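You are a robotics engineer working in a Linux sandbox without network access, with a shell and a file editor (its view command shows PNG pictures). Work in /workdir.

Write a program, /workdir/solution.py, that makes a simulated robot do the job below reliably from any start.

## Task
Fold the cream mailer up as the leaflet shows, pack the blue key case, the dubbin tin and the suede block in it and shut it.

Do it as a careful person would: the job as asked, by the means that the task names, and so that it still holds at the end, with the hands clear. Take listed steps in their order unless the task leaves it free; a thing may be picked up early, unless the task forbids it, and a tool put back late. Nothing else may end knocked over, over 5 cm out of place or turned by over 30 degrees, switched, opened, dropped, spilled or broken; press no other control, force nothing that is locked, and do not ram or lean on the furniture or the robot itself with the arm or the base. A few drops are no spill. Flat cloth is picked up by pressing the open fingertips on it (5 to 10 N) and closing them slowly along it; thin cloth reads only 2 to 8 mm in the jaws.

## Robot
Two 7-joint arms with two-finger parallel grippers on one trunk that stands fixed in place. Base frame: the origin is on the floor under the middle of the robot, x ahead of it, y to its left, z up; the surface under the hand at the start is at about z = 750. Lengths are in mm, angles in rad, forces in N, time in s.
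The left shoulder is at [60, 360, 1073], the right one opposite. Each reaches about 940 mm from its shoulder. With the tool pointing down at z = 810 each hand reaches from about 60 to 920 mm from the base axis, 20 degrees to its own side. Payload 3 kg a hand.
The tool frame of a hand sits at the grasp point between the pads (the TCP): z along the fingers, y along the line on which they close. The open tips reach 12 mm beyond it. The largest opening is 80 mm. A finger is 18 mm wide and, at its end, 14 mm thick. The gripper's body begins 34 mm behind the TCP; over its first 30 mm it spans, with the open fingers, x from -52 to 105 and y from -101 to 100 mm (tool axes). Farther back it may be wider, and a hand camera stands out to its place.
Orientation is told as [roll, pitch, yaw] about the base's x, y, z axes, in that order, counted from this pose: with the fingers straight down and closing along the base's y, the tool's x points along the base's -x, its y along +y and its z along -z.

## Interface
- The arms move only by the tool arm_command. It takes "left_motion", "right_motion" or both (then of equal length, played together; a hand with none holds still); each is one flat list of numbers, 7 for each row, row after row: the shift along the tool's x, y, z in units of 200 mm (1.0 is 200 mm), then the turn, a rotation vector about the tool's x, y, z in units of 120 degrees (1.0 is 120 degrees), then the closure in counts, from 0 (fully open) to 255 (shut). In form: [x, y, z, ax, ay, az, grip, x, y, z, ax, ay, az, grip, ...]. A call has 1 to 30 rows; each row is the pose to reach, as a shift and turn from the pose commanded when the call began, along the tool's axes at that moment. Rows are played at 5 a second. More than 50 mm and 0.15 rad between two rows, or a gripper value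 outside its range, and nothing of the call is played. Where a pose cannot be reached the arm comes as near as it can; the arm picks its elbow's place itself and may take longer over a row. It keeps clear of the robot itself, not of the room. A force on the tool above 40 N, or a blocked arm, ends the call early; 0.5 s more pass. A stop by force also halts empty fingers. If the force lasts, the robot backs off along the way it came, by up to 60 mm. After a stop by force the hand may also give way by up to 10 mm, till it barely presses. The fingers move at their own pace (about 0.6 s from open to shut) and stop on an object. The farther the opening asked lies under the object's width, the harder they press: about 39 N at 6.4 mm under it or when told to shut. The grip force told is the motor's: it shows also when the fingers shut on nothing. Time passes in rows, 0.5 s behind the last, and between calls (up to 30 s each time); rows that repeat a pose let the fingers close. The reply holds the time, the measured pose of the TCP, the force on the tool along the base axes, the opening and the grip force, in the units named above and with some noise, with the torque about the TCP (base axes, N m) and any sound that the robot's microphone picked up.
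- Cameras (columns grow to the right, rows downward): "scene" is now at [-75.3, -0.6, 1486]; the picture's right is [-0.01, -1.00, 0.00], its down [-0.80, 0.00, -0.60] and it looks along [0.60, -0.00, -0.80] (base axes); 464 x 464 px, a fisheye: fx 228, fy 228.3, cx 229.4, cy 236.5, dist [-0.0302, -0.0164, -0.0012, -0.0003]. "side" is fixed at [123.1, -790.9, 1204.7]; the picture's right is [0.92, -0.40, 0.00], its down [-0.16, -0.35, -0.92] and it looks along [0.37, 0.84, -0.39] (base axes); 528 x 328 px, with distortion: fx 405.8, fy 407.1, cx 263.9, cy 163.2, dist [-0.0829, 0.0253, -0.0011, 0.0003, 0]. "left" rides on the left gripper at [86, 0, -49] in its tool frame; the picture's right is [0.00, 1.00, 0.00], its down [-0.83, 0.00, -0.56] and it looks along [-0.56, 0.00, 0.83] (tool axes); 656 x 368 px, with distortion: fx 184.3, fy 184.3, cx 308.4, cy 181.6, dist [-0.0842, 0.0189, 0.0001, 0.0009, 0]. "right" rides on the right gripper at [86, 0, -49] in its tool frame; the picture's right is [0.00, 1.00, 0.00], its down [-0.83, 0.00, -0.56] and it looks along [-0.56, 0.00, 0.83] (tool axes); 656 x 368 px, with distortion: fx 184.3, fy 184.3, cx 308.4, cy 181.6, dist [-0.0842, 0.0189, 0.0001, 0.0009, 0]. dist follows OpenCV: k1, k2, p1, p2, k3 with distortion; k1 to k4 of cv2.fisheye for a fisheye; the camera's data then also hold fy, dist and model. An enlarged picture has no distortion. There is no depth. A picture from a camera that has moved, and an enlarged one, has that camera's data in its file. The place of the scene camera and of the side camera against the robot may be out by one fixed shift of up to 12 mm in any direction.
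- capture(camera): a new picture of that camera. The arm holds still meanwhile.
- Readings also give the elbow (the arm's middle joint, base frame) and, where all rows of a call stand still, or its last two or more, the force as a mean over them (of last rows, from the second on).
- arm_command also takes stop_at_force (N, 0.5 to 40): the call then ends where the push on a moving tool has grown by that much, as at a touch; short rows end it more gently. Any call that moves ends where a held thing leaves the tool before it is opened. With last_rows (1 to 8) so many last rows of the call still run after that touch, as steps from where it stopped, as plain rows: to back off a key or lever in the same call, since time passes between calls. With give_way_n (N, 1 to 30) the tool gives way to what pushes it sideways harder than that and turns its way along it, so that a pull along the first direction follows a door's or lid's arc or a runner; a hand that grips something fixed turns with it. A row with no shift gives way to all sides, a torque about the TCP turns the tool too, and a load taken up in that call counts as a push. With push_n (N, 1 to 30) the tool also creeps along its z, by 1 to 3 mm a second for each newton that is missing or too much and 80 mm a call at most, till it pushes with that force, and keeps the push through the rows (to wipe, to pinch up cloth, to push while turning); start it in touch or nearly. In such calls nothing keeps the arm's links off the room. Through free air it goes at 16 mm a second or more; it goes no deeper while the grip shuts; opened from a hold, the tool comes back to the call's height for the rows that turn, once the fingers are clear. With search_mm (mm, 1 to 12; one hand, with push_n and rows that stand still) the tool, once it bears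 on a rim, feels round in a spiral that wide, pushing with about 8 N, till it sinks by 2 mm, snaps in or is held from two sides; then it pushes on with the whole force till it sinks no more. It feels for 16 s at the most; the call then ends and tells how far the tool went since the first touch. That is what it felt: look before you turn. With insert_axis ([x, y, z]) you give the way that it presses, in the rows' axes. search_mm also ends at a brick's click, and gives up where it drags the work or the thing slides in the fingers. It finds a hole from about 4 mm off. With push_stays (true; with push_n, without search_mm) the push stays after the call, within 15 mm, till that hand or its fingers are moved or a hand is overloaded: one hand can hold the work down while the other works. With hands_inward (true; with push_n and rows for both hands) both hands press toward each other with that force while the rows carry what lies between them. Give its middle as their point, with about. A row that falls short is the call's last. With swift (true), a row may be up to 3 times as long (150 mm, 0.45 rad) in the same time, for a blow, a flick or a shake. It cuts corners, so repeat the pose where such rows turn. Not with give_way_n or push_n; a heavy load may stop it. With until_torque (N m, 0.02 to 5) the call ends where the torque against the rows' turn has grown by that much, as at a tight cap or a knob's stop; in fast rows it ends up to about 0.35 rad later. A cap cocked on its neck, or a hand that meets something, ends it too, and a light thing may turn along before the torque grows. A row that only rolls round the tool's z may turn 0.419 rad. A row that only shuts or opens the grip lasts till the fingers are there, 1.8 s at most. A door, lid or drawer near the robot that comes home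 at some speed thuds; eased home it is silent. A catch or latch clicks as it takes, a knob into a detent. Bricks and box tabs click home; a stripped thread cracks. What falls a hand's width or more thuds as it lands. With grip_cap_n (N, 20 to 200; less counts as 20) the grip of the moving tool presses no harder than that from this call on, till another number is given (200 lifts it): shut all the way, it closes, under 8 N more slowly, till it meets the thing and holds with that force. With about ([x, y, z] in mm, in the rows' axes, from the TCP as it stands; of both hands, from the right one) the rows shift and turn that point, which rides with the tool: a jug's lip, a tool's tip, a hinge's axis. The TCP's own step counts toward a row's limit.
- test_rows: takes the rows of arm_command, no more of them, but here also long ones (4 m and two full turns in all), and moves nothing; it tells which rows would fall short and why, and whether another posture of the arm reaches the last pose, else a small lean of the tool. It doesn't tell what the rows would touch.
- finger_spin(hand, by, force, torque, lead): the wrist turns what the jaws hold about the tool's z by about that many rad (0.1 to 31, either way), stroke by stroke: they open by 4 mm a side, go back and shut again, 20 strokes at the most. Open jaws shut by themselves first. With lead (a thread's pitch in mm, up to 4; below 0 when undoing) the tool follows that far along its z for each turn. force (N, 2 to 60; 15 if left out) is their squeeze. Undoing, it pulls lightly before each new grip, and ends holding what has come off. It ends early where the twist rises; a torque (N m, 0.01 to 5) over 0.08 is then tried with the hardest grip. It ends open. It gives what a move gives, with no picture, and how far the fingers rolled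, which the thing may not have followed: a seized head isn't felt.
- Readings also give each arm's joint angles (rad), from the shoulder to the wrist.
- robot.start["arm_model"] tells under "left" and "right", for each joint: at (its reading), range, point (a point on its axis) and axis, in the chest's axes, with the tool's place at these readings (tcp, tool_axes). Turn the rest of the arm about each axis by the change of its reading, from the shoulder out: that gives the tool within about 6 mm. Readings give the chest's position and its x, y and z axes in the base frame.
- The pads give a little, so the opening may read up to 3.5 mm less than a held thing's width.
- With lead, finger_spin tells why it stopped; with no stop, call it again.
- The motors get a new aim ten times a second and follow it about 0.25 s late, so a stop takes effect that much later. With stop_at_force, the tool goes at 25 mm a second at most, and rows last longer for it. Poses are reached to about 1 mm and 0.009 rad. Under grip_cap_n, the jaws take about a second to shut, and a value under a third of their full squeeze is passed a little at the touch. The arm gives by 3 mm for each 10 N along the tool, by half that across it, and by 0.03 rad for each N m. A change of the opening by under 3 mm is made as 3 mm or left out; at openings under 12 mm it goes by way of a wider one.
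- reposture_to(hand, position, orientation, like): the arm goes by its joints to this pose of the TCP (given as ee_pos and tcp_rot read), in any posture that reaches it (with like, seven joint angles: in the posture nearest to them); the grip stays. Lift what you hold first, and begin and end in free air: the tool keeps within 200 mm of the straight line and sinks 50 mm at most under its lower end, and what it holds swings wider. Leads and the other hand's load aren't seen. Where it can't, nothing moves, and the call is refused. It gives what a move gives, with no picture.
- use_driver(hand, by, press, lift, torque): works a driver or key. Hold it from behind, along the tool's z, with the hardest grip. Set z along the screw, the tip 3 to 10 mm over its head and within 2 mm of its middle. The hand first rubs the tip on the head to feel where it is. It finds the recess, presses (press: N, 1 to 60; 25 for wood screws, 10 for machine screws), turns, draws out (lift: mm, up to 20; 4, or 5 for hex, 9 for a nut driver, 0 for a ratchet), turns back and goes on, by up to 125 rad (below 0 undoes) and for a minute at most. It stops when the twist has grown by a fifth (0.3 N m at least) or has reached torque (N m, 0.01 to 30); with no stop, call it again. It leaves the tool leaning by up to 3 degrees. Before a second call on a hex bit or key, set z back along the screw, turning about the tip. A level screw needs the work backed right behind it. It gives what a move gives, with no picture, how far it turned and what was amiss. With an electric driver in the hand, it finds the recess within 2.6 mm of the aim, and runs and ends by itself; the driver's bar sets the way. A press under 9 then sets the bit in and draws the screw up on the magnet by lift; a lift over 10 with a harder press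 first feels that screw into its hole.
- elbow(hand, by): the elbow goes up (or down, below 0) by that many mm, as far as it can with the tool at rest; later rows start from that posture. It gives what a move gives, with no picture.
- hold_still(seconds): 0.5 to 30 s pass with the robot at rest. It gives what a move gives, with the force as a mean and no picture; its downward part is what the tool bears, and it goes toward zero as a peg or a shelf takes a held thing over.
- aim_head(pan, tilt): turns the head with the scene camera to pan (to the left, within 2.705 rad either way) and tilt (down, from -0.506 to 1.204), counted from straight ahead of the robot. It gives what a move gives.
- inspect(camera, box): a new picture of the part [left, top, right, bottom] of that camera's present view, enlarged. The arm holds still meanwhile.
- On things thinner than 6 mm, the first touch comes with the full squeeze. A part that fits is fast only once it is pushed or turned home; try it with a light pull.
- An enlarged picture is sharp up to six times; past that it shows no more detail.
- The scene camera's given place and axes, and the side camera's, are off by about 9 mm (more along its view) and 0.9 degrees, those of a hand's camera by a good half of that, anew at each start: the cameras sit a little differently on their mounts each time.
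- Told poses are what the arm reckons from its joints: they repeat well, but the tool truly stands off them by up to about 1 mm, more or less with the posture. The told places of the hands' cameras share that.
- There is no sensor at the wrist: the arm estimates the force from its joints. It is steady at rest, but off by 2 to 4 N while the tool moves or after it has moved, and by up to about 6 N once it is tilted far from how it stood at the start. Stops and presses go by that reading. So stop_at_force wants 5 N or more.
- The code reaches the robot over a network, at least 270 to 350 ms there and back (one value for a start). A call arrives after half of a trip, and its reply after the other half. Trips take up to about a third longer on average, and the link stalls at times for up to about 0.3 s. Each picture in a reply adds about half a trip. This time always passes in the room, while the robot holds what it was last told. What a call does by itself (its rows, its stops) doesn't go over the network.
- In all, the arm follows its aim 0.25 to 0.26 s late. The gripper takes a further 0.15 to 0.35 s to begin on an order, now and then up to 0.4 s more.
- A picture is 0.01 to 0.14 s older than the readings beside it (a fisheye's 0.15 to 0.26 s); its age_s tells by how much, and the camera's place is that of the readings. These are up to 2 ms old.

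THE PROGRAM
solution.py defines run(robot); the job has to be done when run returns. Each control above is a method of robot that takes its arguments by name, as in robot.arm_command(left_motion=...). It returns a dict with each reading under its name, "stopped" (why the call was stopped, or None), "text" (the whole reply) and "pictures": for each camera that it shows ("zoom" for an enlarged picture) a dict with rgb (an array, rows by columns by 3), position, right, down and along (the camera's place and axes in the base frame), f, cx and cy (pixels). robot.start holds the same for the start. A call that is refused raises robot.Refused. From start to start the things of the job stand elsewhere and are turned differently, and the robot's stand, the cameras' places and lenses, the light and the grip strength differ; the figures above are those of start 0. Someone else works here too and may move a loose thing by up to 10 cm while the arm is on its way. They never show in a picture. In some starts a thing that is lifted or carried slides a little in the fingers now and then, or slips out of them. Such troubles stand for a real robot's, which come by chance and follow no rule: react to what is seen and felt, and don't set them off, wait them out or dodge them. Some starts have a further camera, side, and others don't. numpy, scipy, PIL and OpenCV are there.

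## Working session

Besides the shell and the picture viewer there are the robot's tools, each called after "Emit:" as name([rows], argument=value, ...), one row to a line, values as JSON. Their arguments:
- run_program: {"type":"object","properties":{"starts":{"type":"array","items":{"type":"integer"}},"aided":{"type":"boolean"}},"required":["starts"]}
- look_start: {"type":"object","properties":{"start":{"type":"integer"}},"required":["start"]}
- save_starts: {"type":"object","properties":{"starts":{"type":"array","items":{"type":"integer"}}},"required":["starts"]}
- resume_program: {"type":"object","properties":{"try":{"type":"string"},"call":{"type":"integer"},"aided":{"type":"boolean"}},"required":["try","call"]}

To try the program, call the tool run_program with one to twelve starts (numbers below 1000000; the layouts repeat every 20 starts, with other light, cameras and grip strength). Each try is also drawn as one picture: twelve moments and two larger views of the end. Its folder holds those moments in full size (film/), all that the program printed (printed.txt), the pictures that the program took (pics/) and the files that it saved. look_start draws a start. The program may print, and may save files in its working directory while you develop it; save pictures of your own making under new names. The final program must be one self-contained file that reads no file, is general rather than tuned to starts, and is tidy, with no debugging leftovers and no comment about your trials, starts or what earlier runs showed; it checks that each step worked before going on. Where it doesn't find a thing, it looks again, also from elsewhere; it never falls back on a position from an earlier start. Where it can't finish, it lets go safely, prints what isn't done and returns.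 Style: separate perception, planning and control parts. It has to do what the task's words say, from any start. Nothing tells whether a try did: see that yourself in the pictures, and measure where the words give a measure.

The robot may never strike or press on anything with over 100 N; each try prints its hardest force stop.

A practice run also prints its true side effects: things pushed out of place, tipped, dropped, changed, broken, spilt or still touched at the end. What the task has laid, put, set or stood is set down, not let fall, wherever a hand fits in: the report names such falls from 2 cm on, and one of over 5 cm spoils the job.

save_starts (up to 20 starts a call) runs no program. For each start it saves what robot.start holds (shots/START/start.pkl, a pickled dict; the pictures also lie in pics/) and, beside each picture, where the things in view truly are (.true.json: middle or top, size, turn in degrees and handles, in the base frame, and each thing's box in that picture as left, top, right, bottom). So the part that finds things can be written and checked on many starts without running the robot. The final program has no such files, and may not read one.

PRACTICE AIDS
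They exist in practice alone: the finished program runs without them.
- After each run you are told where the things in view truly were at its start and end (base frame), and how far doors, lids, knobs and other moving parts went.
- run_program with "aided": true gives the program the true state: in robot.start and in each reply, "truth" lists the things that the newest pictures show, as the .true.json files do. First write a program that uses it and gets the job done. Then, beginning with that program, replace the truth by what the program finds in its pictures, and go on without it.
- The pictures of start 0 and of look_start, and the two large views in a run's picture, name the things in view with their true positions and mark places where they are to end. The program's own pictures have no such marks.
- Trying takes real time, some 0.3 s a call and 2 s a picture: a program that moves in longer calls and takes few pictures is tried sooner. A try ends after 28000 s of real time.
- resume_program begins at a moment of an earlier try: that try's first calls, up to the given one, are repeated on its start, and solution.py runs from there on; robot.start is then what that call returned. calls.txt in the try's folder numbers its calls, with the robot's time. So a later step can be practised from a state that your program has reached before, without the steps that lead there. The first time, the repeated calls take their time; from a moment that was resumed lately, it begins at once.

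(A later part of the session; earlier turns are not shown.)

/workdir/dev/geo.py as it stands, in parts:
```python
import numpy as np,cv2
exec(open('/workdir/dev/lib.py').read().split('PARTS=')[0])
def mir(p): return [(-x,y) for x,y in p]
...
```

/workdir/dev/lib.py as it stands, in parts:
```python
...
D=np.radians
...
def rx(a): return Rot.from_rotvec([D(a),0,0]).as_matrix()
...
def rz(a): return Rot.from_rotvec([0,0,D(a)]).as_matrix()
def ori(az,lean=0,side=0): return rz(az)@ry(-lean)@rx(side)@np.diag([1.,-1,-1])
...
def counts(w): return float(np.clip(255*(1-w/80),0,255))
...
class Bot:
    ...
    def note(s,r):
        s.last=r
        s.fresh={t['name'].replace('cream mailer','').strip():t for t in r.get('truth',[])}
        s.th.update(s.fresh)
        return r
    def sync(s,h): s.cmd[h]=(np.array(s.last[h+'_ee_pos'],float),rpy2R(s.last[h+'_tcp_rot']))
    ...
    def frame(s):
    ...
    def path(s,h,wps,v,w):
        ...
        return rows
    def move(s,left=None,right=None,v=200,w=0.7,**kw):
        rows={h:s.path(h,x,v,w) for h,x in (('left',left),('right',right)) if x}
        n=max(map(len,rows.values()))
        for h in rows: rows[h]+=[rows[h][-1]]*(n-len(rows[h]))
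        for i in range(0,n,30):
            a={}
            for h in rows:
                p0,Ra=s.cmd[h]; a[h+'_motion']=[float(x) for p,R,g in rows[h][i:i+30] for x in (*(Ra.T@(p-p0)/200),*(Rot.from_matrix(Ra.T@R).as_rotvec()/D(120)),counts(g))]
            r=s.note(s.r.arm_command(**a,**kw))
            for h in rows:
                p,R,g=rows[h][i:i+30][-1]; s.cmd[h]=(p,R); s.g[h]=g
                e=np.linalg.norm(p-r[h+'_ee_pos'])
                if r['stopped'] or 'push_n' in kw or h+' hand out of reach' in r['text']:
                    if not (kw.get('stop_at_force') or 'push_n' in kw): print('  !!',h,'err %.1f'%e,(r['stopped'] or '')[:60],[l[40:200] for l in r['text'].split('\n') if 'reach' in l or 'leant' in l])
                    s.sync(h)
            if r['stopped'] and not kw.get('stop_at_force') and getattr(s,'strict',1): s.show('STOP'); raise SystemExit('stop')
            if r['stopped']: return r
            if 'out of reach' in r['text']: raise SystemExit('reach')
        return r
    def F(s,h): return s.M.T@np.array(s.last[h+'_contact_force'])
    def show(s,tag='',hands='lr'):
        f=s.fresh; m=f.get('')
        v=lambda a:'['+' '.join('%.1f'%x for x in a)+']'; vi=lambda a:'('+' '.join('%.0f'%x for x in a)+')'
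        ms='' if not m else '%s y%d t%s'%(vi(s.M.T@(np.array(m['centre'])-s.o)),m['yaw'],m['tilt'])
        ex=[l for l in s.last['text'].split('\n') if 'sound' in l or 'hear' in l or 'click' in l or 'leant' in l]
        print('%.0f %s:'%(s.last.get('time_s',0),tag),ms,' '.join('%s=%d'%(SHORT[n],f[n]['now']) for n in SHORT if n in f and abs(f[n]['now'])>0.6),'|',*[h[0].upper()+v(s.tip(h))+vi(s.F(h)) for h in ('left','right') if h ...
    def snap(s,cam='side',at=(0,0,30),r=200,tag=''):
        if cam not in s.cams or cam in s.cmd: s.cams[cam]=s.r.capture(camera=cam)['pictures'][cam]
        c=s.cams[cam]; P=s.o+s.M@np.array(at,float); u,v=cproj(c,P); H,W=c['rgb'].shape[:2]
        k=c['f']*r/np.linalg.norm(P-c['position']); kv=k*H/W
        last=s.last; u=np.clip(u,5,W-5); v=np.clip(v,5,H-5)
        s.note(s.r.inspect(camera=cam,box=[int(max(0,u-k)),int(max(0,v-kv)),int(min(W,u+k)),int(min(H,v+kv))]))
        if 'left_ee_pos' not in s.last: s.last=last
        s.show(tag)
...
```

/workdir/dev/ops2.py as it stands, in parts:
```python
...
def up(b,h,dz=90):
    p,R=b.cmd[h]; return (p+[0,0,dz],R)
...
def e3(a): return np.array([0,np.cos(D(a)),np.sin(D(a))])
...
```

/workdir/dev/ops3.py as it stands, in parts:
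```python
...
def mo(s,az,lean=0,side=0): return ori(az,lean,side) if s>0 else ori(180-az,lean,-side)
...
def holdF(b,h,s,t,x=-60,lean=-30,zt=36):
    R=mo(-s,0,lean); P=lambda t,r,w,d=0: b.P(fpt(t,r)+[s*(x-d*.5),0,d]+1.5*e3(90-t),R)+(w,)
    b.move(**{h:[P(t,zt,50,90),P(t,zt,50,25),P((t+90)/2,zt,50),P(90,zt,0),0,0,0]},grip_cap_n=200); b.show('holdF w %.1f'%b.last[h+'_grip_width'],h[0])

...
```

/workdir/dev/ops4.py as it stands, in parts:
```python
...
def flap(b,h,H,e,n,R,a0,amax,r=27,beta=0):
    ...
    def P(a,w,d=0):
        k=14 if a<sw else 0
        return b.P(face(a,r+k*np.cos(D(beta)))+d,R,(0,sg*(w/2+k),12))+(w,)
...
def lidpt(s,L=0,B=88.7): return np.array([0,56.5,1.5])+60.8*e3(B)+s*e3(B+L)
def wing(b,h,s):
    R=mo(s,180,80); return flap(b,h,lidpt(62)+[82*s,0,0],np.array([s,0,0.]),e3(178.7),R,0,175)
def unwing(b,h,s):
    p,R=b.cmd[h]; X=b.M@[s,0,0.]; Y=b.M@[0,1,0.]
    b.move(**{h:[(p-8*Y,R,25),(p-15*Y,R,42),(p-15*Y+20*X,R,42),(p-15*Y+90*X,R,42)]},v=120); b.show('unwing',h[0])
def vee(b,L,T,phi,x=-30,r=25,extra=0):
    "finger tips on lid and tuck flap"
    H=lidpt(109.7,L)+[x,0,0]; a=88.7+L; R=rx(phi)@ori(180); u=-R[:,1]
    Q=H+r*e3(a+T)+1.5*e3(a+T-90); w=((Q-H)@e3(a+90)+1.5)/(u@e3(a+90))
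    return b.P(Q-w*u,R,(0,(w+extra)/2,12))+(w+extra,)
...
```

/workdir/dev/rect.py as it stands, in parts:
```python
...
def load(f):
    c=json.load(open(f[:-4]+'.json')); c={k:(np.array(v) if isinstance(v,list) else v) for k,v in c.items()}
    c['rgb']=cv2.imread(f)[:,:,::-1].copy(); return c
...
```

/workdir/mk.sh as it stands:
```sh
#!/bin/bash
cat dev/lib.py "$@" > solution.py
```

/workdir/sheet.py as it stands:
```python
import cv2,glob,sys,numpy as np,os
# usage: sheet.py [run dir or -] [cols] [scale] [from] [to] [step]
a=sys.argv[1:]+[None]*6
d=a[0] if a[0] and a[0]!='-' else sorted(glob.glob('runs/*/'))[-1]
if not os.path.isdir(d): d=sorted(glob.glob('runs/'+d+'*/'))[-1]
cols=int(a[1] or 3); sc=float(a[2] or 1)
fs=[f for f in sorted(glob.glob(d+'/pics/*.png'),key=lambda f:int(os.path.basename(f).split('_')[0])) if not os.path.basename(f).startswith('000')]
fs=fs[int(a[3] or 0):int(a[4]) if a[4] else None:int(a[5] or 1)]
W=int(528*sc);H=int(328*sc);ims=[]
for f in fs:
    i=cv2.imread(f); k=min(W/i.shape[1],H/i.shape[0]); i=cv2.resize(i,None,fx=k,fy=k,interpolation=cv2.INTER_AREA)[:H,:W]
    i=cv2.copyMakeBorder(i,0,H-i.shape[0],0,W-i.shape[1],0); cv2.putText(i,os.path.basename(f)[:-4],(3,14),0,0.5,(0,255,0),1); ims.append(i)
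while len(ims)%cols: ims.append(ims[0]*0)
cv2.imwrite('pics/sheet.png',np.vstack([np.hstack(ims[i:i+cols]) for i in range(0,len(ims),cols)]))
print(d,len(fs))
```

Emit:
resume_program(try="runs/039_start17", call=158, aided=true)

```text
start 17: the program crashed; ended at 428 s after 24 calls; force stops 1, the hardest at 47 N; side effects: mailer front is still touched; mailer lid is still touched; mailer right dust is still touched; picture: runs/042_start17/film.png
truly, at the start (base frame, mm): cream mailer middle [403.0, 3.0, 751.0], turned -91.0 degrees; blue key case middle [623.0, 300.0, 758.0], turned -105.0 degrees; cream mailer inside top [407.0, 3.0, 753.0], turned -91.0 degrees; dubbin tin middle [423.0, -266.0, 758.0], turned 6.0 degrees; suede block middle [618.0, -174.0, 758.0], turned -155.0 degrees; cream mailer left back ear middle [490.0, 117.0, 751.0], turned to 0.0 degrees (shut 90.0, open 0.0); cream mailer left inner wall middle [405.0, 194.0, 751.0], turned to 0.0 degrees (shut 90.0, open 0.0); cream mailer left wall top middle [404.0, 161.0, 751.0], turned to 0.0 degrees (shut 90.0, open 0.0); cream mailer left outer wall middle [404.0, 127.0, 751.0], turned to -0.0 degrees (shut 90.0, open 0.0); cream mailer left lid wing middle [577.0, 105.0, 751.0], turned to 0.0 degrees (shut 90.0, open 0.0); cream mailer back wall middle [490.0, 2.0, 751.0], turned to -0.0 degrees (shut 90.0, open 0.0); cream mailer left front ear middle [318.0, 118.0, 751.0], turned to -0.0 degrees (shut 90.0, open 0.0); cream mailer lid middle [575.0, 1.0, 751.0], turned to -0.0 degrees (shut 90.0, open 0.0); cream mailer tuck flap middle [657.0, 0.0, 751.0], turned to -0.0 degrees (shut 90.0, open 0.0); leaflet middle [775.0, -69.0, 895.0], turned -100.0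 degrees; cream mailer front wall middle [316.0, 4.0, 751.0], turned to 0.0 degrees (shut 90.0, open 0.0)
truly, at the end (base frame, mm): cream mailer middle [433.0, 158.0, 753.0], turned -142.0 degrees; blue key case middle [465.0, 184.0, 762.0], turned 129.0 degrees; cream mailer inside top [435.0, 155.0, 754.0], turned -142.0 degrees; dubbin tin middle [401.0, 120.0, 763.0], turned -45.0 degrees; suede block middle [476.0, -5.0, 758.0], turned -178.0 degrees; cream mailer right lid wing middle [418.0, 81.0, 870.0], turned to 172.0 degrees (shut 90.0, open 0.0); cream mailer left front ear middle [485.0, 238.0, 781.0], turned to 89.5 degrees (shut 90.0, open 0.0); cream mailer left inner wall middle [501.0, 211.0, 783.0], turned to 91.7 degrees (shut 90.0, open 0.0); cream mailer left wall top middle [505.0, 213.0, 813.0], turned to 87.7 degrees (shut 90.0, open 0.0); cream mailer left outer wall middle [507.0, 215.0, 782.0], turned to 89.6 degrees (shut 90.0, open 0.0); cream mailer front wall middle [399.0, 203.0, 783.0], turned to 90.2 degrees (shut 90.0, open 0.0); cream mailer lid middle [467.0, 115.0, 869.0], turned to -0.6 degrees (shut 90.0, open 0.0); cream mailer right wall top middle [362.0, 104.0, 815.0], turned to 85.5 degrees (shut 90.0, open 0.0); cream mailer left back ear middle [523.0, 189.0, 780.0], turned to 89.5 degrees (shut 90.0, open 0.0); cream mailer right inner wall middle [364.0, 106.0, 785.0], turned to 93.8 degrees (shut 90.0, open 0.0); cream mailer tuck flap middle [461.0, 125.0, 948.0], turned to 23.0 degrees (shut 90.0, open 0.0)
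truly, parts that move: cream mailer left back ear turns from 90 (shut) to 0 (open) degrees: 0 at the start, 0 to 89.5 on the way, 89.5 at the end; cream mailer left inner wall turns from 90 (shut) to 0 (open) degrees: 0 at the start, 0 to 91.7 on the way, 91.7 at the end; cream mailer left wall top turns from 90 (shut) to 0 (open) degrees: 0 at the start, 0 to 88 on the way, 87.7 at the end; cream mailer left outer wall turns from 90 (shut) to 0 (open) degrees: -0 at the start, -0 to 89.6 on the way, 89.6 at the end; cream mailer left lid wing turns from 90 (shut) to 0 (open) degrees: 0 at the start, 0 to 0.2 on the way, 0.2 at the end; cream mailer back wall turns from 90 (shut) to 0 (open) degrees: -0 at the start, -0 to 90.7 on the way, 90 at the end; cream mailer left front ear turns from 90 (shut) to 0 (open) degrees: -0 at the start, -0 to 89.5 on the way, 89.5 at the end; cream mailer lid turns from 90 (shut) to 0 (open) degrees: -0 at the start, -8.7 to -0 on the way, -0.6 at the end
1) y-90 t0 B=89 lI=91 rI=93 lO=89 rO=89 lT=88 rT=85 lf=89 | L[-303.1 147.4 3.1](0 0 -0)
356 in: (0 0 2) y-90 t1 B=89 F=90 lI=91 rI=93 lO=89 rO=89 lT=88 rT=85 lf=89 | L[-43.5 -0.2 23.4](-0 -1 -1)
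358 out: (-3 1 1) y-91 t0 B=89 F=90 L=-1 T=21 lI=91 rI=93 lO=89 rO=89 lT=88 rT=85 lf=89 | L[-0.5 -30.0 109.6](-1 -0 -0)
365 got w 46.2 f 22.6: (-3 1 1) y-91 t0 F=90 L=-1 lI=91 rI=93 lO=89 rO=89 lT=88 rT=85 lf=89 | R[326.6 125.2 2.8](0 0 1)
371 in: (-3 1 1) y-91 t0 B=89 F=90 L=-1 lI=91 rI=93 lO=89 rO=89 lT=88 rT=85 lf=89 | R[43.4 -0.4 23.6](-1 1 0)
374 out: (1 1 1) y-90 t0 B=89 F=90 L=-1 T=21 lI=91 rI=93 lO=89 rO=89 lT=88 rT=85 lf=89 | R[0.1 -30.9 110.3](-1 1 -1)
380 got w 27.5 f 23.0: (-4 2 1) y-87 t0 B=90 lI=91 rI=93 lO=89 rO=89 lT=88 rT=85 rW=0 lf=89 | R[170.6 142.6 3.0](-0 2 1)
  !! right err 29.4 stopped in row 25 (right hand): the force on the tool passed []
386 in: (-151 -73 8) y-118 t6 B=90 L=-8 lI=91 rI=93 lO=89 rO=89 lT=87 rT=85 rW=-5 lf=89 | R[3.9 2.8 52.5](0 -0 6)
388 : (-146 -69 1) y-114 t0 L=-3 lI=91 rI=93 lO=89 rO=89 lT=87 rT=85 rW=-1 lb=89 lf=89 | L[-280.4 -40.3 129.8](-1 0 -1) R[3.8 1.3 92.6](-3 0 0)
396 got w 27.5 f 22.6: (-149 -62 1) y-112 t0 B=89 lI=91 rI=93 lO=89 rO=89 lT=87 rT=85 lb=89 lf=89 | R[4.6 1.1 3.3](-0 2 0)
402 in: (-168 -69 14) y-122 t12 B=90 F=90 lI=91 lO=89 rO=89 lT=87 rT=85 rW=1 lb=89 lf=89 | R[1.8 0.8 24.5](-0 3 -2) the right forearm leant on something, up to 7 N
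404 out: (-172 -77 1) y-126 t0 F=90 L=0 T=23 lI=91 lO=89 lT=87 rT=85 rW=1 lb=89 lf=89 | R[0.8 -31.2 109.7](-1 2 -1) the right forearm leant on something, up to 7 N
410 : (-158 -46 4) y-144 t3 B=89 F=90 L=-4 T=23 lI=91 rI=93 rO=89 lT=87 rT=85 rW=1 | L[-150.3 -50.5 140.0](-1 -1 1) R[200.2 37.7 151.8](-2 3 -2)
frame [429.3 156.3 750. ] -143.8
416 holdF w 3.0: (-2 -1 1) y-144 t0 B=89 F=90 L=-2 lI=91 rI=93 lO=89 lT=87 rT=85 lb=89 lf=89 | L[-60.0 -57.3 36.9](-0 1 0)
416 : (-2 -1 1) y-144 t0 B=89 F=90 L=-2 lI=91 rI=93 lO=89 lT=87 rT=85 lb=89 lf=89 | L[-60.0 -57.3 36.9](-0 1 0) R[144.3 338.7 151.8](-2 0 -3)
422 flap0: (-1 -0 1) y-144 t0 B=90 F=90 lI=91 rI=93 lO=89 rO=89 lT=87 rT=85 rW=1 lb=89 lf=89 | R[125.1 89.9 123.1](-3 -2 1)
425 flap88: (-2 0 2) y-143 t0 F=90 L=0 lI=91 rI=93 lO=89 rO=89 lT=87 rT=85 rW=83 lb=89 lf=89 | R[86.6 50.6 123.9](-3 -3 1)
  !! right err 3.6 stopped in row 10 (right hand): the held thing left the tool []
428 STOP: (-4 1 3) y-142 t1 F=90 T=23 lI=91 rI=93 lO=89 lT=87 rT=85 rW=172 lb=89 lf=89 | L[-62.0 -57.2 37.1](-2 -0 0) R[58.2 56.2 124.0](-3 -2 1)
stop
```

```bash
cd /workdir; tail -26 runs/042*/calls.txt; cat > dev/e9.py <<'E'
def run(robot):
    b=Bot(robot); b.o[:2]=476,-3;b.M=rz(-90); b.g.update(left=55,right=55); b.strict=0
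    b.move(right=[b.P((220,-30,150),ori(-90)),b.P((220,40,150),ori(180,80))],left=[b.P((-150,-50,140),ori(-135))]); b.snap('scene',at=(0,0,30),r=150); b.frame()
    holdF(b,'left',1,89); b.snap('scene',at=(30,50,120),r=150)
    wing(b,'right',1); b.snap('side',at=(0,50,120),r=150)
    b.move(left=[50,50,50]); b.move(left=[b.P((-110,-56,130),mo(-1,0,-30)),b.P((-200,-30,150),ori(-90)),b.P((-220,40,150),ori(0,80))])
    b.snap('scene',at=(-30,50,120),r=150)
    wing(b,'left',-1); unwing(b,'left',-1); b.snap('scene',at=(0,50,140),r=150)
    b.move(left=[b.P((-200,20,270),ori(-90)),b.P((-100,60,280),ori(180))])
    flap(b,'left',lidpt(109.7)+[-30,0,0],e3(88.7),e3(178.7),rx(-25)@ori(180),21,135,25,25)
    b.move(left=[vee(b,0,T,-25) for T in (135,125,112,112,112)]); b.snap('side',at=(0,50,120),r=150)
    unwing(b,'right',1); b.snap('scene',at=(0,30,100),r=150)
    for Ls in ((5,10,15,20,25,30),(38,46,54,60),(66,72)):
        b.move(left=[vee(b,L,112,L-25) for L in Ls],v=80); b.show('L%d'%Ls[-1],'l')
    b.snap('side',at=(0,0,70),r=150)
    b.move(left=[vee(b,L,112,phi,extra=ex) for L,phi,ex in ((72,47,10),(73,44,22),(76,38,26),(80,32,26),(85,28,26),(89,25,26),(92,25,26),(93,25,26))],v=60); b.show('L92','l')
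    b.move(left=[up(b,'left',10),up(b,'left',100)]); b.snap('side',at=(0,0,50),r=150); robot.hold_still(seconds=5); b.snap('scene',at=(0,0,50),r=150)
E
python3 - <<'E'
import re
s=open('/workdir/dev/lib.py').read()
old=s[s.index("    def move(s"):s.index("    def F(s,h)")]
new='''    def move(s,left=None,right=None,v=200,w=0.7,**kw):
        rows={h:s.path(h,x,v,w) for h,x in (('left',left),('right',right)) if x}
        n=max(map(len,rows.values()))
        for h in rows: rows[h]+=[rows[h][-1]]*(n-len(rows[h]))
        i=0
        while i<n:
            a={}
            for h in rows:
                p0,Ra=s.cmd[h]; a[h+'_motion']=[float(x) for p,R,g in rows[h][i:i+30] for x in (*(Ra.T@(p-p0)/200),*(Rot.from_matrix(Ra.T@R).as_rotvec()/D(120)),counts(g))]
            r=s.note(s.r.arm_command(**a,**kw))
            for h in rows:
                p,R,g=rows[h][i:i+30][-1]; s.cmd[h]=(p,R); s.g[h]=g
                e=np.linalg.norm(p-r[h+'_ee_pos'])
                if r['stopped'] or 'push_n' in kw or h+' hand out of reach' in r['text']:
                    if not (kw.get('stop_at_force') or 'push_n' in kw): print('  !!',h,'err %.1f'%e,(r['stopped'] or '')[:60],[l[40:200] for l in r['text'].split('\\n') if 'reach' in l or 'leant' in l])
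                    s.sync(h)
            if r['stopped'] and 'held thing' in r['stopped'] and not getattr(s,'load',0):
                i+=max(1,int(r['stopped'].split('row ')[1].split()[0])-1); continue
            if r['stopped'] and not kw.get('stop_at_force') and getattr(s,'strict',1): s.show('STOP'); raise SystemExit('stop')
            if r['stopped']: return r
            if 'out of reach' in r['text']: raise SystemExit('reach')
            i+=30
        return r
'''
open('/workdir/dev/lib.py','w').write(s.replace(old,new))
E
sed -i 's/; b.strict=0$//' dev/e9.py; ./mk.sh dev/ops2.py dev/ops3.py dev/ops4.py dev/e9.py
```

```text
157 337.5 s arm_command
158 341.4 s arm_command
159 343.1 s arm_command
160 349.1 s arm_command
161 355.6 s arm_command
162 358.4 s arm_command
163 360.9 s arm_command
164 365.1 s arm_command
165 371.0 s arm_command
166 373.8 s arm_command
167 379.9 s arm_command
168 386.2 s arm_command
169 388.3 s arm_command
170 388.6 s capture
171 389.1 s inspect
172 395.6 s arm_command
173 401.8 s arm_command
174 404.5 s arm_command
175 409.5 s arm_command
176 409.9 s capture
177 410.4 s inspect
178 416.4 s arm_command
179 416.8 s inspect
180 422.2 s arm_command
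181 424.7 s arm_command
182 427.7 s arm_command
```

Emit:
resume_program(try="runs/042_start17", call=166, aided=true)

```text
start 17: the program ran to its end; ended at 447 s after 36 calls; force stops 0; side effects: none; picture: runs/043_start17/film.png
truly, at the start (base frame, mm): cream mailer middle [403.0, 3.0, 751.0], turned -91.0 degrees; blue key case middle [623.0, 300.0, 758.0], turned -105.0 degrees; cream mailer inside top [407.0, 3.0, 753.0], turned -91.0 degrees; dubbin tin middle [423.0, -266.0, 758.0], turned 6.0 degrees; suede block middle [618.0, -174.0, 758.0], turned -155.0 degrees; cream mailer left back ear middle [490.0, 117.0, 751.0], turned to 0.0 degrees (shut 90.0, open 0.0); cream mailer left inner wall middle [405.0, 194.0, 751.0], turned to 0.0 degrees (shut 90.0, open 0.0); cream mailer left wall top middle [404.0, 161.0, 751.0], turned to 0.0 degrees (shut 90.0, open 0.0); cream mailer left outer wall middle [404.0, 127.0, 751.0], turned to -0.0 degrees (shut 90.0, open 0.0); cream mailer left lid wing middle [577.0, 105.0, 751.0], turned to 0.0 degrees (shut 90.0, open 0.0); cream mailer back wall middle [490.0, 2.0, 751.0], turned to -0.0 degrees (shut 90.0, open 0.0); cream mailer left front ear middle [318.0, 118.0, 751.0], turned to -0.0 degrees (shut 90.0, open 0.0); cream mailer lid middle [575.0, 1.0, 751.0], turned to -0.0 degrees (shut 90.0, open 0.0); cream mailer tuck flap middle [657.0, 0.0, 751.0], turned to -0.0 degrees (shut 90.0, open 0.0); leaflet middle [775.0, -69.0, 895.0], turned -100.0 degrees; cream mailer front wall middle [316.0, 4.0, 751.0], turned to 0.0 degrees (shut 90.0, open 0.0)
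truly, at the end (base frame, mm): cream mailer middle [504.0, 6.0, 751.0], turned -94.0 degrees; blue key case middle [626.0, 298.0, 758.0], turned -101.0 degrees; cream mailer inside top [508.0, 6.0, 753.0], turned -94.0 degrees; suede block middle [618.0, -174.0, 758.0], turned -155.0 degrees; cream mailer right wall top middle [499.0, -84.0, 813.0], turned to 85.4 degrees (shut 90.0, open 0.0); cream mailer lid middle [505.0, 6.0, 810.0], turned to 91.5 degrees (shut 90.0, open 0.0); cream mailer right outer wall middle [498.0, -87.0, 782.0], turned to 89.6 degrees (shut 90.0, open 0.0); cream mailer right inner wall middle [499.0, -80.0, 783.0], turned to 93.9 degrees (shut 90.0, open 0.0); cream mailer front wall middle [448.0, 10.0, 782.0], turned to 89.4 degrees (shut 90.0, open 0.0); cream mailer tuck flap middle [451.0, 10.0, 781.0], turned to 88.1 degrees (shut 90.0, open 0.0); cream mailer right lid wing middle [500.0, -71.0, 788.0], turned to 103.2 degrees (shut 90.0, open 0.0); cream mailer left wall top middle [510.0, 96.0, 813.0], turned to 88.0 degrees (shut 90.0, open 0.0); cream mailer left front ear middle [478.0, 98.0, 781.0], turned to 89.5 degrees (shut 90.0, open 0.0); cream mailer left lid wing middle [510.0, 87.0, 788.0], turned to 92.6 degrees (shut 90.0, open 0.0); cream mailer left inner wall middle [510.0, 92.0, 783.0], turned to 91.3 degrees (shut 90.0, open 0.0); cream mailer left outer wall middle [510.0, 100.0, 782.0], turned to 89.5 degrees (shut 90.0, open 0.0)
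truly, parts that move: cream mailer left back ear turns from 90 (shut) to 0 (open) degrees: 0 at the start, 0 to 0 on the way, 0 at the end; cream mailer left inner wall turns from 90 (shut) to 0 (open) degrees: 0 at the start, 0 to 91.3 on the way, 91.3 at the end; cream mailer left wall top turns from 90 (shut) to 0 (open) degrees: 0 at the start, 0 to 88.1 on the way, 88 at the end; cream mailer left outer wall turns from 90 (shut) to 0 (open) degrees: -0 at the start, -0 to 89.6 on the way, 89.5 at the end; cream mailer left lid wing turns from 90 (shut) to 0 (open) degrees: 0 at the start, 0 to 172 on the way, 92.6 at the end; cream mailer back wall turns from 90 (shut) to 0 (open) degrees: -0 at the start, -0 to 91.3 on the way, 91.3 at the end; cream mailer left front ear turns from 90 (shut) to 0 (open) degrees: -0 at the start, -0 to 89.5 on the way, 89.5 at the end; cream mailer lid turns from 90 (shut) to 0 (open) degrees: -0 at the start, -1.4 to 91.5 on the way, 91.5 at the end
he tool; []
402 : (-9 7 2) y-93 t0 B=89 F=89 T=20 rI=93 rO=89 lT=88 rT=85 rW=172 rf=89 | L[-219.1 40.0 149.9](-1 1 -1) R[55.0 58.5 124.1](-3 3 -4)
404 flap0: (-9 7 2) y-93 t0 B=89 T=20 lI=91 rI=93 lO=89 rO=89 lT=88 rT=85 rW=172 | L[-122.7 90.8 123.8](-2 1 -2)
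406 flap88: (-5 3 2) y-90 t0 B=89 T=20 lI=91 rI=93 lO=89 rO=89 lT=88 rT=85 lW=99 rW=172 | L[-86.1 51.9 125.1](-5 1 -2)
410 flap175 w 6.8 f 16.8: (-5 4 2) y-90 t0 B=90 T=20 lI=91 rI=93 lO=89 rO=89 lT=88 rT=85 lW=172 rW=172 | L[-55.8 58.3 124.9](-5 1 -0)
412 unwing: (-9 7 2) y-92 t0 B=90 T=20 lI=91 rI=93 lO=89 rO=89 lT=88 rT=85 lW=92 rW=172 | L[-144.9 43.3 124.3](-1 0 -1)
412 : (-9 7 2) y-92 t0 B=90 T=20 lI=91 rI=93 lO=89 rO=89 lT=88 rT=85 lW=92 rW=172 | L[-144.9 43.3 124.3](-1 0 -1) R[55.0 58.3 124.2](-2 1 -2)
421 flap0: (-10 8 2) y-93 t0 B=90 F=89 T=20 lI=91 rI=93 rO=89 lT=88 rT=85 lW=92 rW=172 | L[-30.0 77.2 201.0](-0 -1 0)
423 flap88: (-8 4 3) y-91 t2 B=90 F=89 L=1 T=92 lI=91 rI=93 rO=89 lT=88 rT=85 lW=92 rW=172 | L[-29.9 53.1 164.0](-2 0 7)
425 flap135 w 27.0 f 4.4: (-8 7 2) y-92 t0 B=90 T=127 lI=91 rI=93 lO=89 rO=89 lT=88 rT=85 lW=92 rW=172 | L[-29.7 52.2 150.8](-3 -1 2)
427 : (-9 5 2) y-91 t0 B=90 T=111 lI=91 rI=93 rO=89 lT=88 rT=85 lW=92 rW=172 rb=89 | L[-29.7 49.6 158.6](-2 2 0) R[54.9 57.9 124.0](-3 2 -2)
430 unwing: (-10 3 2) y-93 t0 B=90 T=110 lI=91 rI=93 rO=89 lT=88 rT=85 lW=92 rW=103 rb=89 | R[144.9 43.6 124.9](-3 3 -1)
430 : (-10 3 2) y-93 t0 B=90 T=110 lI=91 rI=93 lO=89 rO=89 lT=88 rT=85 lW=92 rW=103 | L[-29.6 49.2 159.0](-2 -0 2) R[144.9 43.6 124.9](-3 3 -1)
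432 L30: (-8 2 1) y-92 t0 B=91 F=89 L=26 T=110 lI=91 rI=93 rO=89 lT=88 rT=85 lW=92 rW=103 | L[-30.2 2.2 142.6](0 -1 3)
434 L60: (-8 4 1) y-91 t0 F=89 L=57 T=108 lI=91 lO=89 rO=89 lT=88 rT=85 lW=92 rW=103 lf=89 | L[-29.8 -30.0 103.7](-1 -3 1)
435 L72: (-9 7 1) y-90 t0 F=89 L=70 T=103 lI=91 lO=89 rO=89 lT=88 rT=85 lW=92 rW=103 lf=89 | L[-30.1 -36.6 83.7](-1 -2 1)
435 : (-9 7 1) y-90 t0 F=89 L=70 T=103 lI=91 lO=89 rO=89 lT=88 rT=85 lW=92 rW=103 lf=89 | L[-30.1 -36.6 83.7](-1 -2 1) R[144.8 44.0 124.8](-4 4 -1)
438 L92: (-8 29 1) y-94 t0 F=89 L=91 T=88 lI=91 lO=89 rO=89 lT=88 rT=85 lW=92 rW=103 lf=89 | L[-30.1 -25.9 44.3](-1 -3 1)
440 : (-8 29 1) y-94 t0 F=89 L=91 T=88 lI=91 rI=93 lO=89 rO=89 lT=88 rT=85 lW=92 rW=103 lf=89 | L[-29.9 -26.3 143.9](-1 -1 -1) R[144.9 43.9 124.7](-3 2 -1)
440 : (-8 29 1) y-94 t0 F=89 L=91 T=88 lI=91 rI=93 lO=89 rO=89 lT=88 rT=85 lW=92 rW=103 lf=89 | L[-29.9 -26.3 143.9](-1 -1 -1) R[144.9 43.9 124.7](-3 2 -1)
```

```bash
cd /workdir; cat runs/043*/printed.txt | cut -c1-220 | head -14; python3 sheet.py 043 3 0.9
```

```text
377 : (-1 -1 1) y-90 t0 F=90 L=-1 T=20 lI=91 lO=89 rO=89 lT=88 rT=85 lf=89 | L[-150.3 -50.2 139.9](-0 -1 1) R[220.2 41.5 150.6](-2 3 -2)
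frame [475.4  -1.6 750. ] -90.21
383 holdF w 3.0: (-1 -0 2) y-90 t0 B=89 F=90 L=-1 lI=91 rI=93 lO=89 lT=88 rT=85 lf=89 | L[-60.5 -57.1 37.5](-0 0 -2)
383 : (-1 -0 2) y-90 t0 B=89 F=90 L=-1 lI=91 rI=93 lO=89 rO=89 lT=88 rT=85 lf=89 | L[-60.5 -57.1 37.5](-0 0 -2) R[221.1 42.5 150.4](-3 4 -2)
385 flap0: (-2 -1 2) y-90 t0 B=89 F=90 L=-1 lI=91 rI=93 lO=89 rO=89 lT=88 rT=85 lf=89 | R[122.3 91.3 124.1](-1 4 -2)
387 flap88: (-2 -0 2) y-90 t0 B=90 F=90 L=1 T=20 lI=91 rI=93 lO=89 rO=89 lT=88 rT=85 rW=85 lf=89 | R[85.3 52.0 124.8](-0 2 -2)
391 flap175 w 6.2 f 2.8: (-3 2 2) y-89 t1 B=90 F=89 T=20 lI=91 rI=93 lO=89 rO=89 lT=88 rT=85 rW=172 lf=89 | R[56.3 58.6 124.7](0 2 -0)
391 : (-3 2 2) y-89 t1 B=89 F=89 T=20 lI=91 rI=93 lO=89 rO=89 lT=88 rT=85 rW=172 lf=89 | L[-60.7 -56.8 37.8](-3 -0 0) R[56.3 58.6 124.7](0 2 -0)
  !! left err 124.9 stopped in row 7 (right hand): the held thing left the tool; []
402 : (-9 7 2) y-93 t0 B=89 F=89 T=20 rI=93 rO=89 lT=88 rT=85 rW=172 rf=89 | L[-219.1 40.0 149.9](-1 1 -1) R[55.0 58.5 124.1](-3 3 -4)
404 flap0: (-9 7 2) y-93 t0 B=89 T=20 lI=91 rI=93 lO=89 rO=89 lT=88 rT=85 rW=172 | L[-122.7 90.8 123.8](-2 1 -2)
406 flap88: (-5 3 2) y-90 t0 B=89 T=20 lI=91 rI=93 lO=89 rO=89 lT=88 rT=85 lW=99 rW=172 | L[-86.1 51.9 125.1](-5 1 -2)
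410 flap175 w 6.8 f 16.8: (-5 4 2) y-90 t0 B=90 T=20 lI=91 rI=93 lO=89 rO=89 lT=88 rT=85 lW=172 rW=172 | L[-55.8 58.3 124.9](-5 1 -0)
412 unwing: (-9 7 2) y-92 t0 B=90 T=20 lI=91 rI=93 lO=89 rO=89 lT=88 rT=85 lW=92 rW=172 | L[-144.9 43.3 124.3](-1 0 -1)
runs/043_start17/ 12
```

View /workdir/pics/sheet.png

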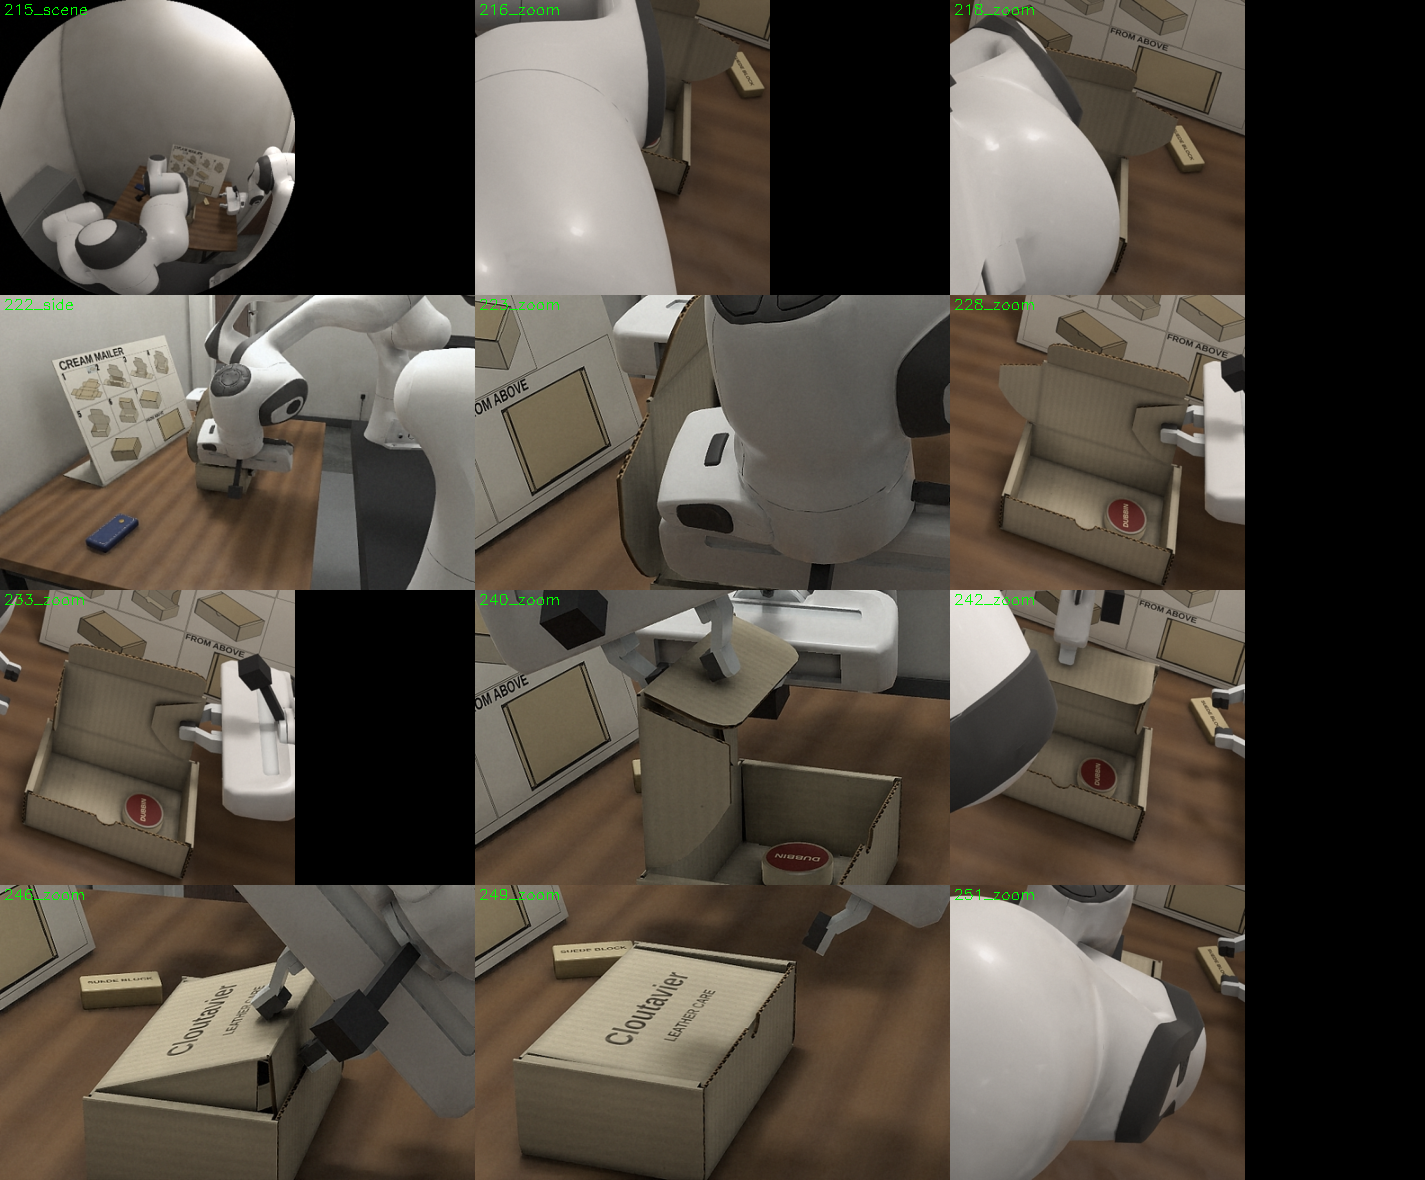

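```bash
cd /workdir; cat dev/top.py; cat dev/ik.py; cat dev/rect.py; ls pics | head -40
```

```text
import sys; sys.path.insert(0,'dev')
from rect import *
ims=[]
for s in range(20):
    c=load(f'shots/{s}/pics/000_scene.png')
    im=rect(c,(0,0),-90,-560,560,200,1050,0.33,750)[:,:,::-1].copy()
    f=lambda x,y:(int((560-y)*.33),int((1050-x)*.33))
    for x in (300,500,700,900): cv2.line(im,f(x,560),f(x,-560),(255,255,0),1)
    cv2.line(im,f(200,0),f(1050,0),(255,255,0),1)
    cv2.putText(im,str(s),(3,14),0,0.5,(0,255,0),1); ims.append(im)
    th={t['name']:t for fn in glob.glob(f'shots/{s}/pics/*.true.json') for t in json.load(open(fn))['things']}
    print(s,*['%s(%d %d y%d)'%(n[:3],*th[n]['centre'][:2],th[n]['yaw']) for n in ('cream mailer','blue key case','dubbin tin','suede block') if n in th],[n for n in th if not n.startswith(('cream','blue','dub','sue'))], th['cream mailer']['foot_top_z'] if 'cream mailer' in th else '')
cv2.imwrite('pics/a.png',np.vstack([np.hstack(ims[i:i+5]) for i in range(0,20,5)]))
import pickle,numpy as np
from scipy.optimize import least_squares
exec(open('/workdir/dev/lib.py').read().split('PARTS=')[0])
AM=pickle.load(open('/workdir/shots/17/start.pkl','rb'))['arm_model']
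def fk(h,q):
    m=AM[h]; R=np.eye(3); t=np.zeros(3); pts=[]
    for i in range(7):
        p=np.array(m['point'][i]); pts.append(R@p+t+[0,0,1073])
        a=np.array(m['axis'][i]); Ri=Rot.from_rotvec(a/np.linalg.norm(a)*(q[i]-m['at'][i])).as_matrix()
        t=t+R@(p-Ri@p); R=R@Ri
    return R@m['tcp']+t+[0,0,1073],R@np.array(m['tool_axes']).T,pts
def ik(h,p,R,q0,wm=.02):
    rg=np.array(AM[h]['range']); home=D([15,10,10,140,0,45,0])
    def f(q):
        a,b,_=fk(h,q); return np.r_[(a-p)/20,Rot.from_matrix(b.T@R).as_rotvec()*10,(q-q0)*wm,(q-home)*np.array([1,1,1,0,.3,0,0])*wm*.5]
    r=least_squares(f,np.clip(q0,rg[:,0]+.03,rg[:,1]-.03),bounds=(rg[:,0]+.02,rg[:,1]-.02),max_nfev=60)
    return r.x,np.linalg.norm(r.fun[:6])
def W(p,R,c=(480,0)):
    M=rz(-90); Rw=M@R; return np.array([*c,750.])+M@np.array(p,float)-Rw[:,2]*12,Rw
def follow(h,poses,q=None,n=6):
    q=D([15,10,10,140,0,45,18.]) if q is None else q; p0,R0_,_=fk(h,q)
    for p,R in poses:
        rv=Rot.from_matrix(R0_.T@R).as_rotvec(); worst=0
        for k in np.arange(1,n+1)/n:
            q,e=ik(h,p0+(p-p0)*k,R0_@Rot.from_rotvec(rv*k).as_matrix(),q); worst=max(worst,e)
        p0,R0_=p,R; pts=fk(h,q)[2]
        print('  ',np.degrees(q).round().astype(int),'err %.2f'%worst,'elbow',pts[3].round(),'wrist',pts[5].round())
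    return q
import cv2,json,numpy as np,glob
def load(f):
    c=json.load(open(f[:-4]+'.json')); c={k:(np.array(v) if isinstance(v,list) else v) for k,v in c.items()}
    c['rgb']=cv2.imread(f)[:,:,::-1].copy(); return c
def proj(c,P):
    d=P-c['position']; x=d@c['right']; y=d@c['down']; z=d@c['along']
    fy=c.get('fy',c['f'])
    if c.get('model')=='fisheye':
        r=np.hypot(x,y); th=np.arctan2(r,z); k=c['dist']; t=th*(1+k[0]*th**2+k[1]*th**4+k[2]*th**6+k[3]*th**8)
        return np.stack([c['cx']+c['f']*t*x/r,c['cy']+fy*t*y/r],-1)
    x=x/z;y=y/z
    if 'dist' in c:
        k1,k2,p1,p2,k3=c['dist']; r2=x*x+y*y; s=1+k1*r2+k2*r2**2+k3*r2**3
        x,y=x*s+2*p1*x*y+p2*(r2+2*x*x),y*s+p1*(r2+2*y*y)+2*p2*x*y
    return np.stack([c['cx']+c['f']*x,c['cy']+fy*y],-1)
def rect(c,o,yaw,x0,x1,y0,y1,s,z=753):
    a=np.radians(yaw); X=np.array([np.cos(a),np.sin(a),0]);Y=np.array([-np.sin(a),np.cos(a),0])
    u,v=np.meshgrid(np.arange(x0,x1,1/s),np.arange(y1,y0,-1/s))
    P=np.array([o[0],o[1],z])+u[...,None]*X+v[...,None]*Y
    m=proj(c,P).astype('float32')
    return cv2.remap(c['rgb'],m[...,0],m[...,1],cv2.INTER_CUBIC)
a.png
all_scene.png
b.png
leaf.png
sheet.png
t.png
```

```bash
cd /workdir; python3 dev/top.py; cat shots/3/pics/000_scene.json; echo; cat shots/3/pics/000_left.json; python3 - <<'E'
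import pickle
s=pickle.load(open('/workdir/shots/3/start.pkl','rb'))
print([k for k in s]); print({k:(v if k!='rgb' else v.shape) for k,v in s['pictures']['scene'].items()}); print(s['text'][:1500])
E
```

```text
0 cre(408 44 y-112) blu(676 262 y77) dub(428 -261 y13) sue(553 -365 y-113) [] [750.0, 753.0]
1 cre(434 -136 y-63) blu(533 226 y-9) dub(626 -308 y59) sue(712 -278 y34) ['leaflet'] [750.0, 753.0]
2 cre(419 71 y-57) blu(455 370 y-143) dub(631 -185 y-42) sue(429 -212 y-159) [] [750.0, 753.0]
3 cre(492 108 y-52) blu(667 376 y166) dub(491 -146 y54) sue(702 -169 y7) [] [750.0, 753.0]
4 cre(497 30 y-178) blu(624 351 y118) dub(708 -251 y-173) sue(307 -217 y91) ['leaflet'] [750.0, 753.0]
5 cre(406 -7 y-66) blu(642 331 y67) dub(427 -274 y-68) sue(632 -260 y167) ['leaflet'] [750.0, 753.0]
6 cre(421 49 y-79) blu(502 341 y-62) dub(621 -203 y161) sue(747 -97 y-19) ['leaflet'] [750.0, 753.0]
7 cre(464 -7 y-105) blu(643 181 y70) dub(640 -298 y-144) sue(524 -262 y-22) ['leaflet'] [750.0, 753.0]
8 cre(489 45 y-97) blu(472 361 y169) dub(385 -218 y-51) sue(678 -237 y-14) [] [750.0, 753.0]
9 cre(514 137 y147) blu(490 380 y68) dub(646 -102 y-90) sue(573 -176 y-5) [] [750.0, 753.0]
10 cre(418 13 y-121) blu(618 287 y-134) dub(397 -253 y164) sue(597 -233 y160) ['leaflet'] [750.0, 753.0]
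11 cre(625 -182 y-5) blu(537 274 y-47) dub(462 -381 y15) sue(774 -329 y27) [] [750.0, 753.0]
12 cre(439 43 y-88) blu(549 298 y-177) dub(489 -299 y176) sue(364 -392 y9) ['leaflet'] [750.0, 753.0]
13 cre(489 103 y-125) blu(607 377 y-126) dub(629 -183 y120) sue(474 -154 y168) ['leaflet'] [750.0, 753.0]
14 cre(530 0 y67) blu(587 334 y70) dub(401 -285 y-69) sue(619 -249 y6) [] [750.0, 753.0]
15 cre(493 52 y-66) blu(566 358 y-45) dub(544 -228 y-55) sue(666 -278 y22) ['leaflet'] [750.0, 753.0]
16 cre(417 24 y-65) blu(768 326 y-165) dub(486 -256 y-19) sue(556 -249 y77) ['leaflet'] [750.0, 753.0]
17 cre(403 3 y-91) blu(623 300 y-105) dub(423 -266 y6) sue(618 -174 y-155) ['leaflet'] [750.0, 753.0]
18 cre(456 34 y-75) blu(694 280 y79) dub(724 -172 y80) sue(613 -211 y58) [] [750.0, 753.0]
19 cre(535 36 y82) blu(578 332 y136) dub(569 -248 y47) sue(737 -217 y-137) ['leaflet'] [750.0, 753.0]
{"position": [-76.4, -2.1, 1484.8], "right": [-0.0233, -0.9997, 0.0], "down": [-0.8094, 0.0188, -0.5869], "along": [0.5868, -0.0136, -0.8096], "f": 228.0, "cx": 229.4, "cy": 236.5, "fy": 228.3, "dist": [-0.0302, -0.0164, -0.0012, -0.0003], "model": "fisheye", "age_s": 0.206}
{"position": [437.9, 261.1, 1071.6], "right": [-0.0027, 1.0, 0.0012], "down": [0.8254, 0.0015, 0.5645], "along": [0.5645, 0.0025, -0.8254], "f": 184.3, "cx": 308.4, "cy": 181.6, "fy": 184.3, "dist": [-0.0842, 0.0189, 0.0001, 0.0009, 0], "model": "radial", "age_s": 0.037}['stopped', 'text', 'time_s', 'left_ee_pos', 'left_tcp_rot', 'left_contact_force', 'left_wrist_torque', 'left_grip_width', 'left_finger_force', 'left_joint angles', 'left_elbow', 'right_ee_pos', 'right_tcp_rot', 'right_contact_force', 'right_wrist_torque', 'right_grip_width', 'right_finger_force', 'right_joint angles', 'right_elbow', 'chest position', 'chest axes',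 'head pan, tilt', 'pictures', 'arm_model']
{'position': array([ -76.4,   -2.1, 1484.8]), 'right': array([-0.0233, -0.9997,  0.    ]), 'down': array([-0.8094,  0.0188, -0.5869]), 'along': array([ 0.5868, -0.0136, -0.8096]), 'f': 228.0, 'cx': 229.4, 'cy': 236.5, 'fy': 228.3, 'dist': array([-0.0302, -0.0164, -0.0012, -0.0003]), 'model': 'fisheye', 'age_s': 0.206, 'rgb': (464, 464, 3)}
time_s: 0.0
left_ee_pos: [523.7, 261.9, 1022.2]
left_tcp_rot: [0.0, -0.002, 0.004]
left_contact_force: [0.0, 0.0, 0.0]
left_wrist_torque: [0.0, 0.0, 0.0]
left_grip_width: 79.9
left_finger_force: 0.1
left_joint angles: [0.112, -0.161, 0.096, 2.386, 0.019, 0.915, 0.197]
left_elbow: [89.1, 348.9, 1397.8]
right_ee_pos: [625.4, -250.5, 1008.8]
right_tcp_rot: [0.0, 0.0, 0.0]
right_contact_force: [0.0, 0.0, 0.0]
right_wrist_torque: [0.0, 0.0, 0.0]
right_grip_width: 79.9
right_finger_force: 0.0
right_joint angles: [0.108, 0.148, 0.086, 2.047, -0.016, 0.946, 0.201]
right_elbow: [187.1, -338.8, 1373.1]
chest position: [0.0, -0.1, 1072.9]
chest axes: [[1.0, 0.0004, 0.0], [-0.0004, 1.0, 0.0], [0.0, 0.0, 1.0]]
head pan, tilt: [-0.024, 0.944]
```

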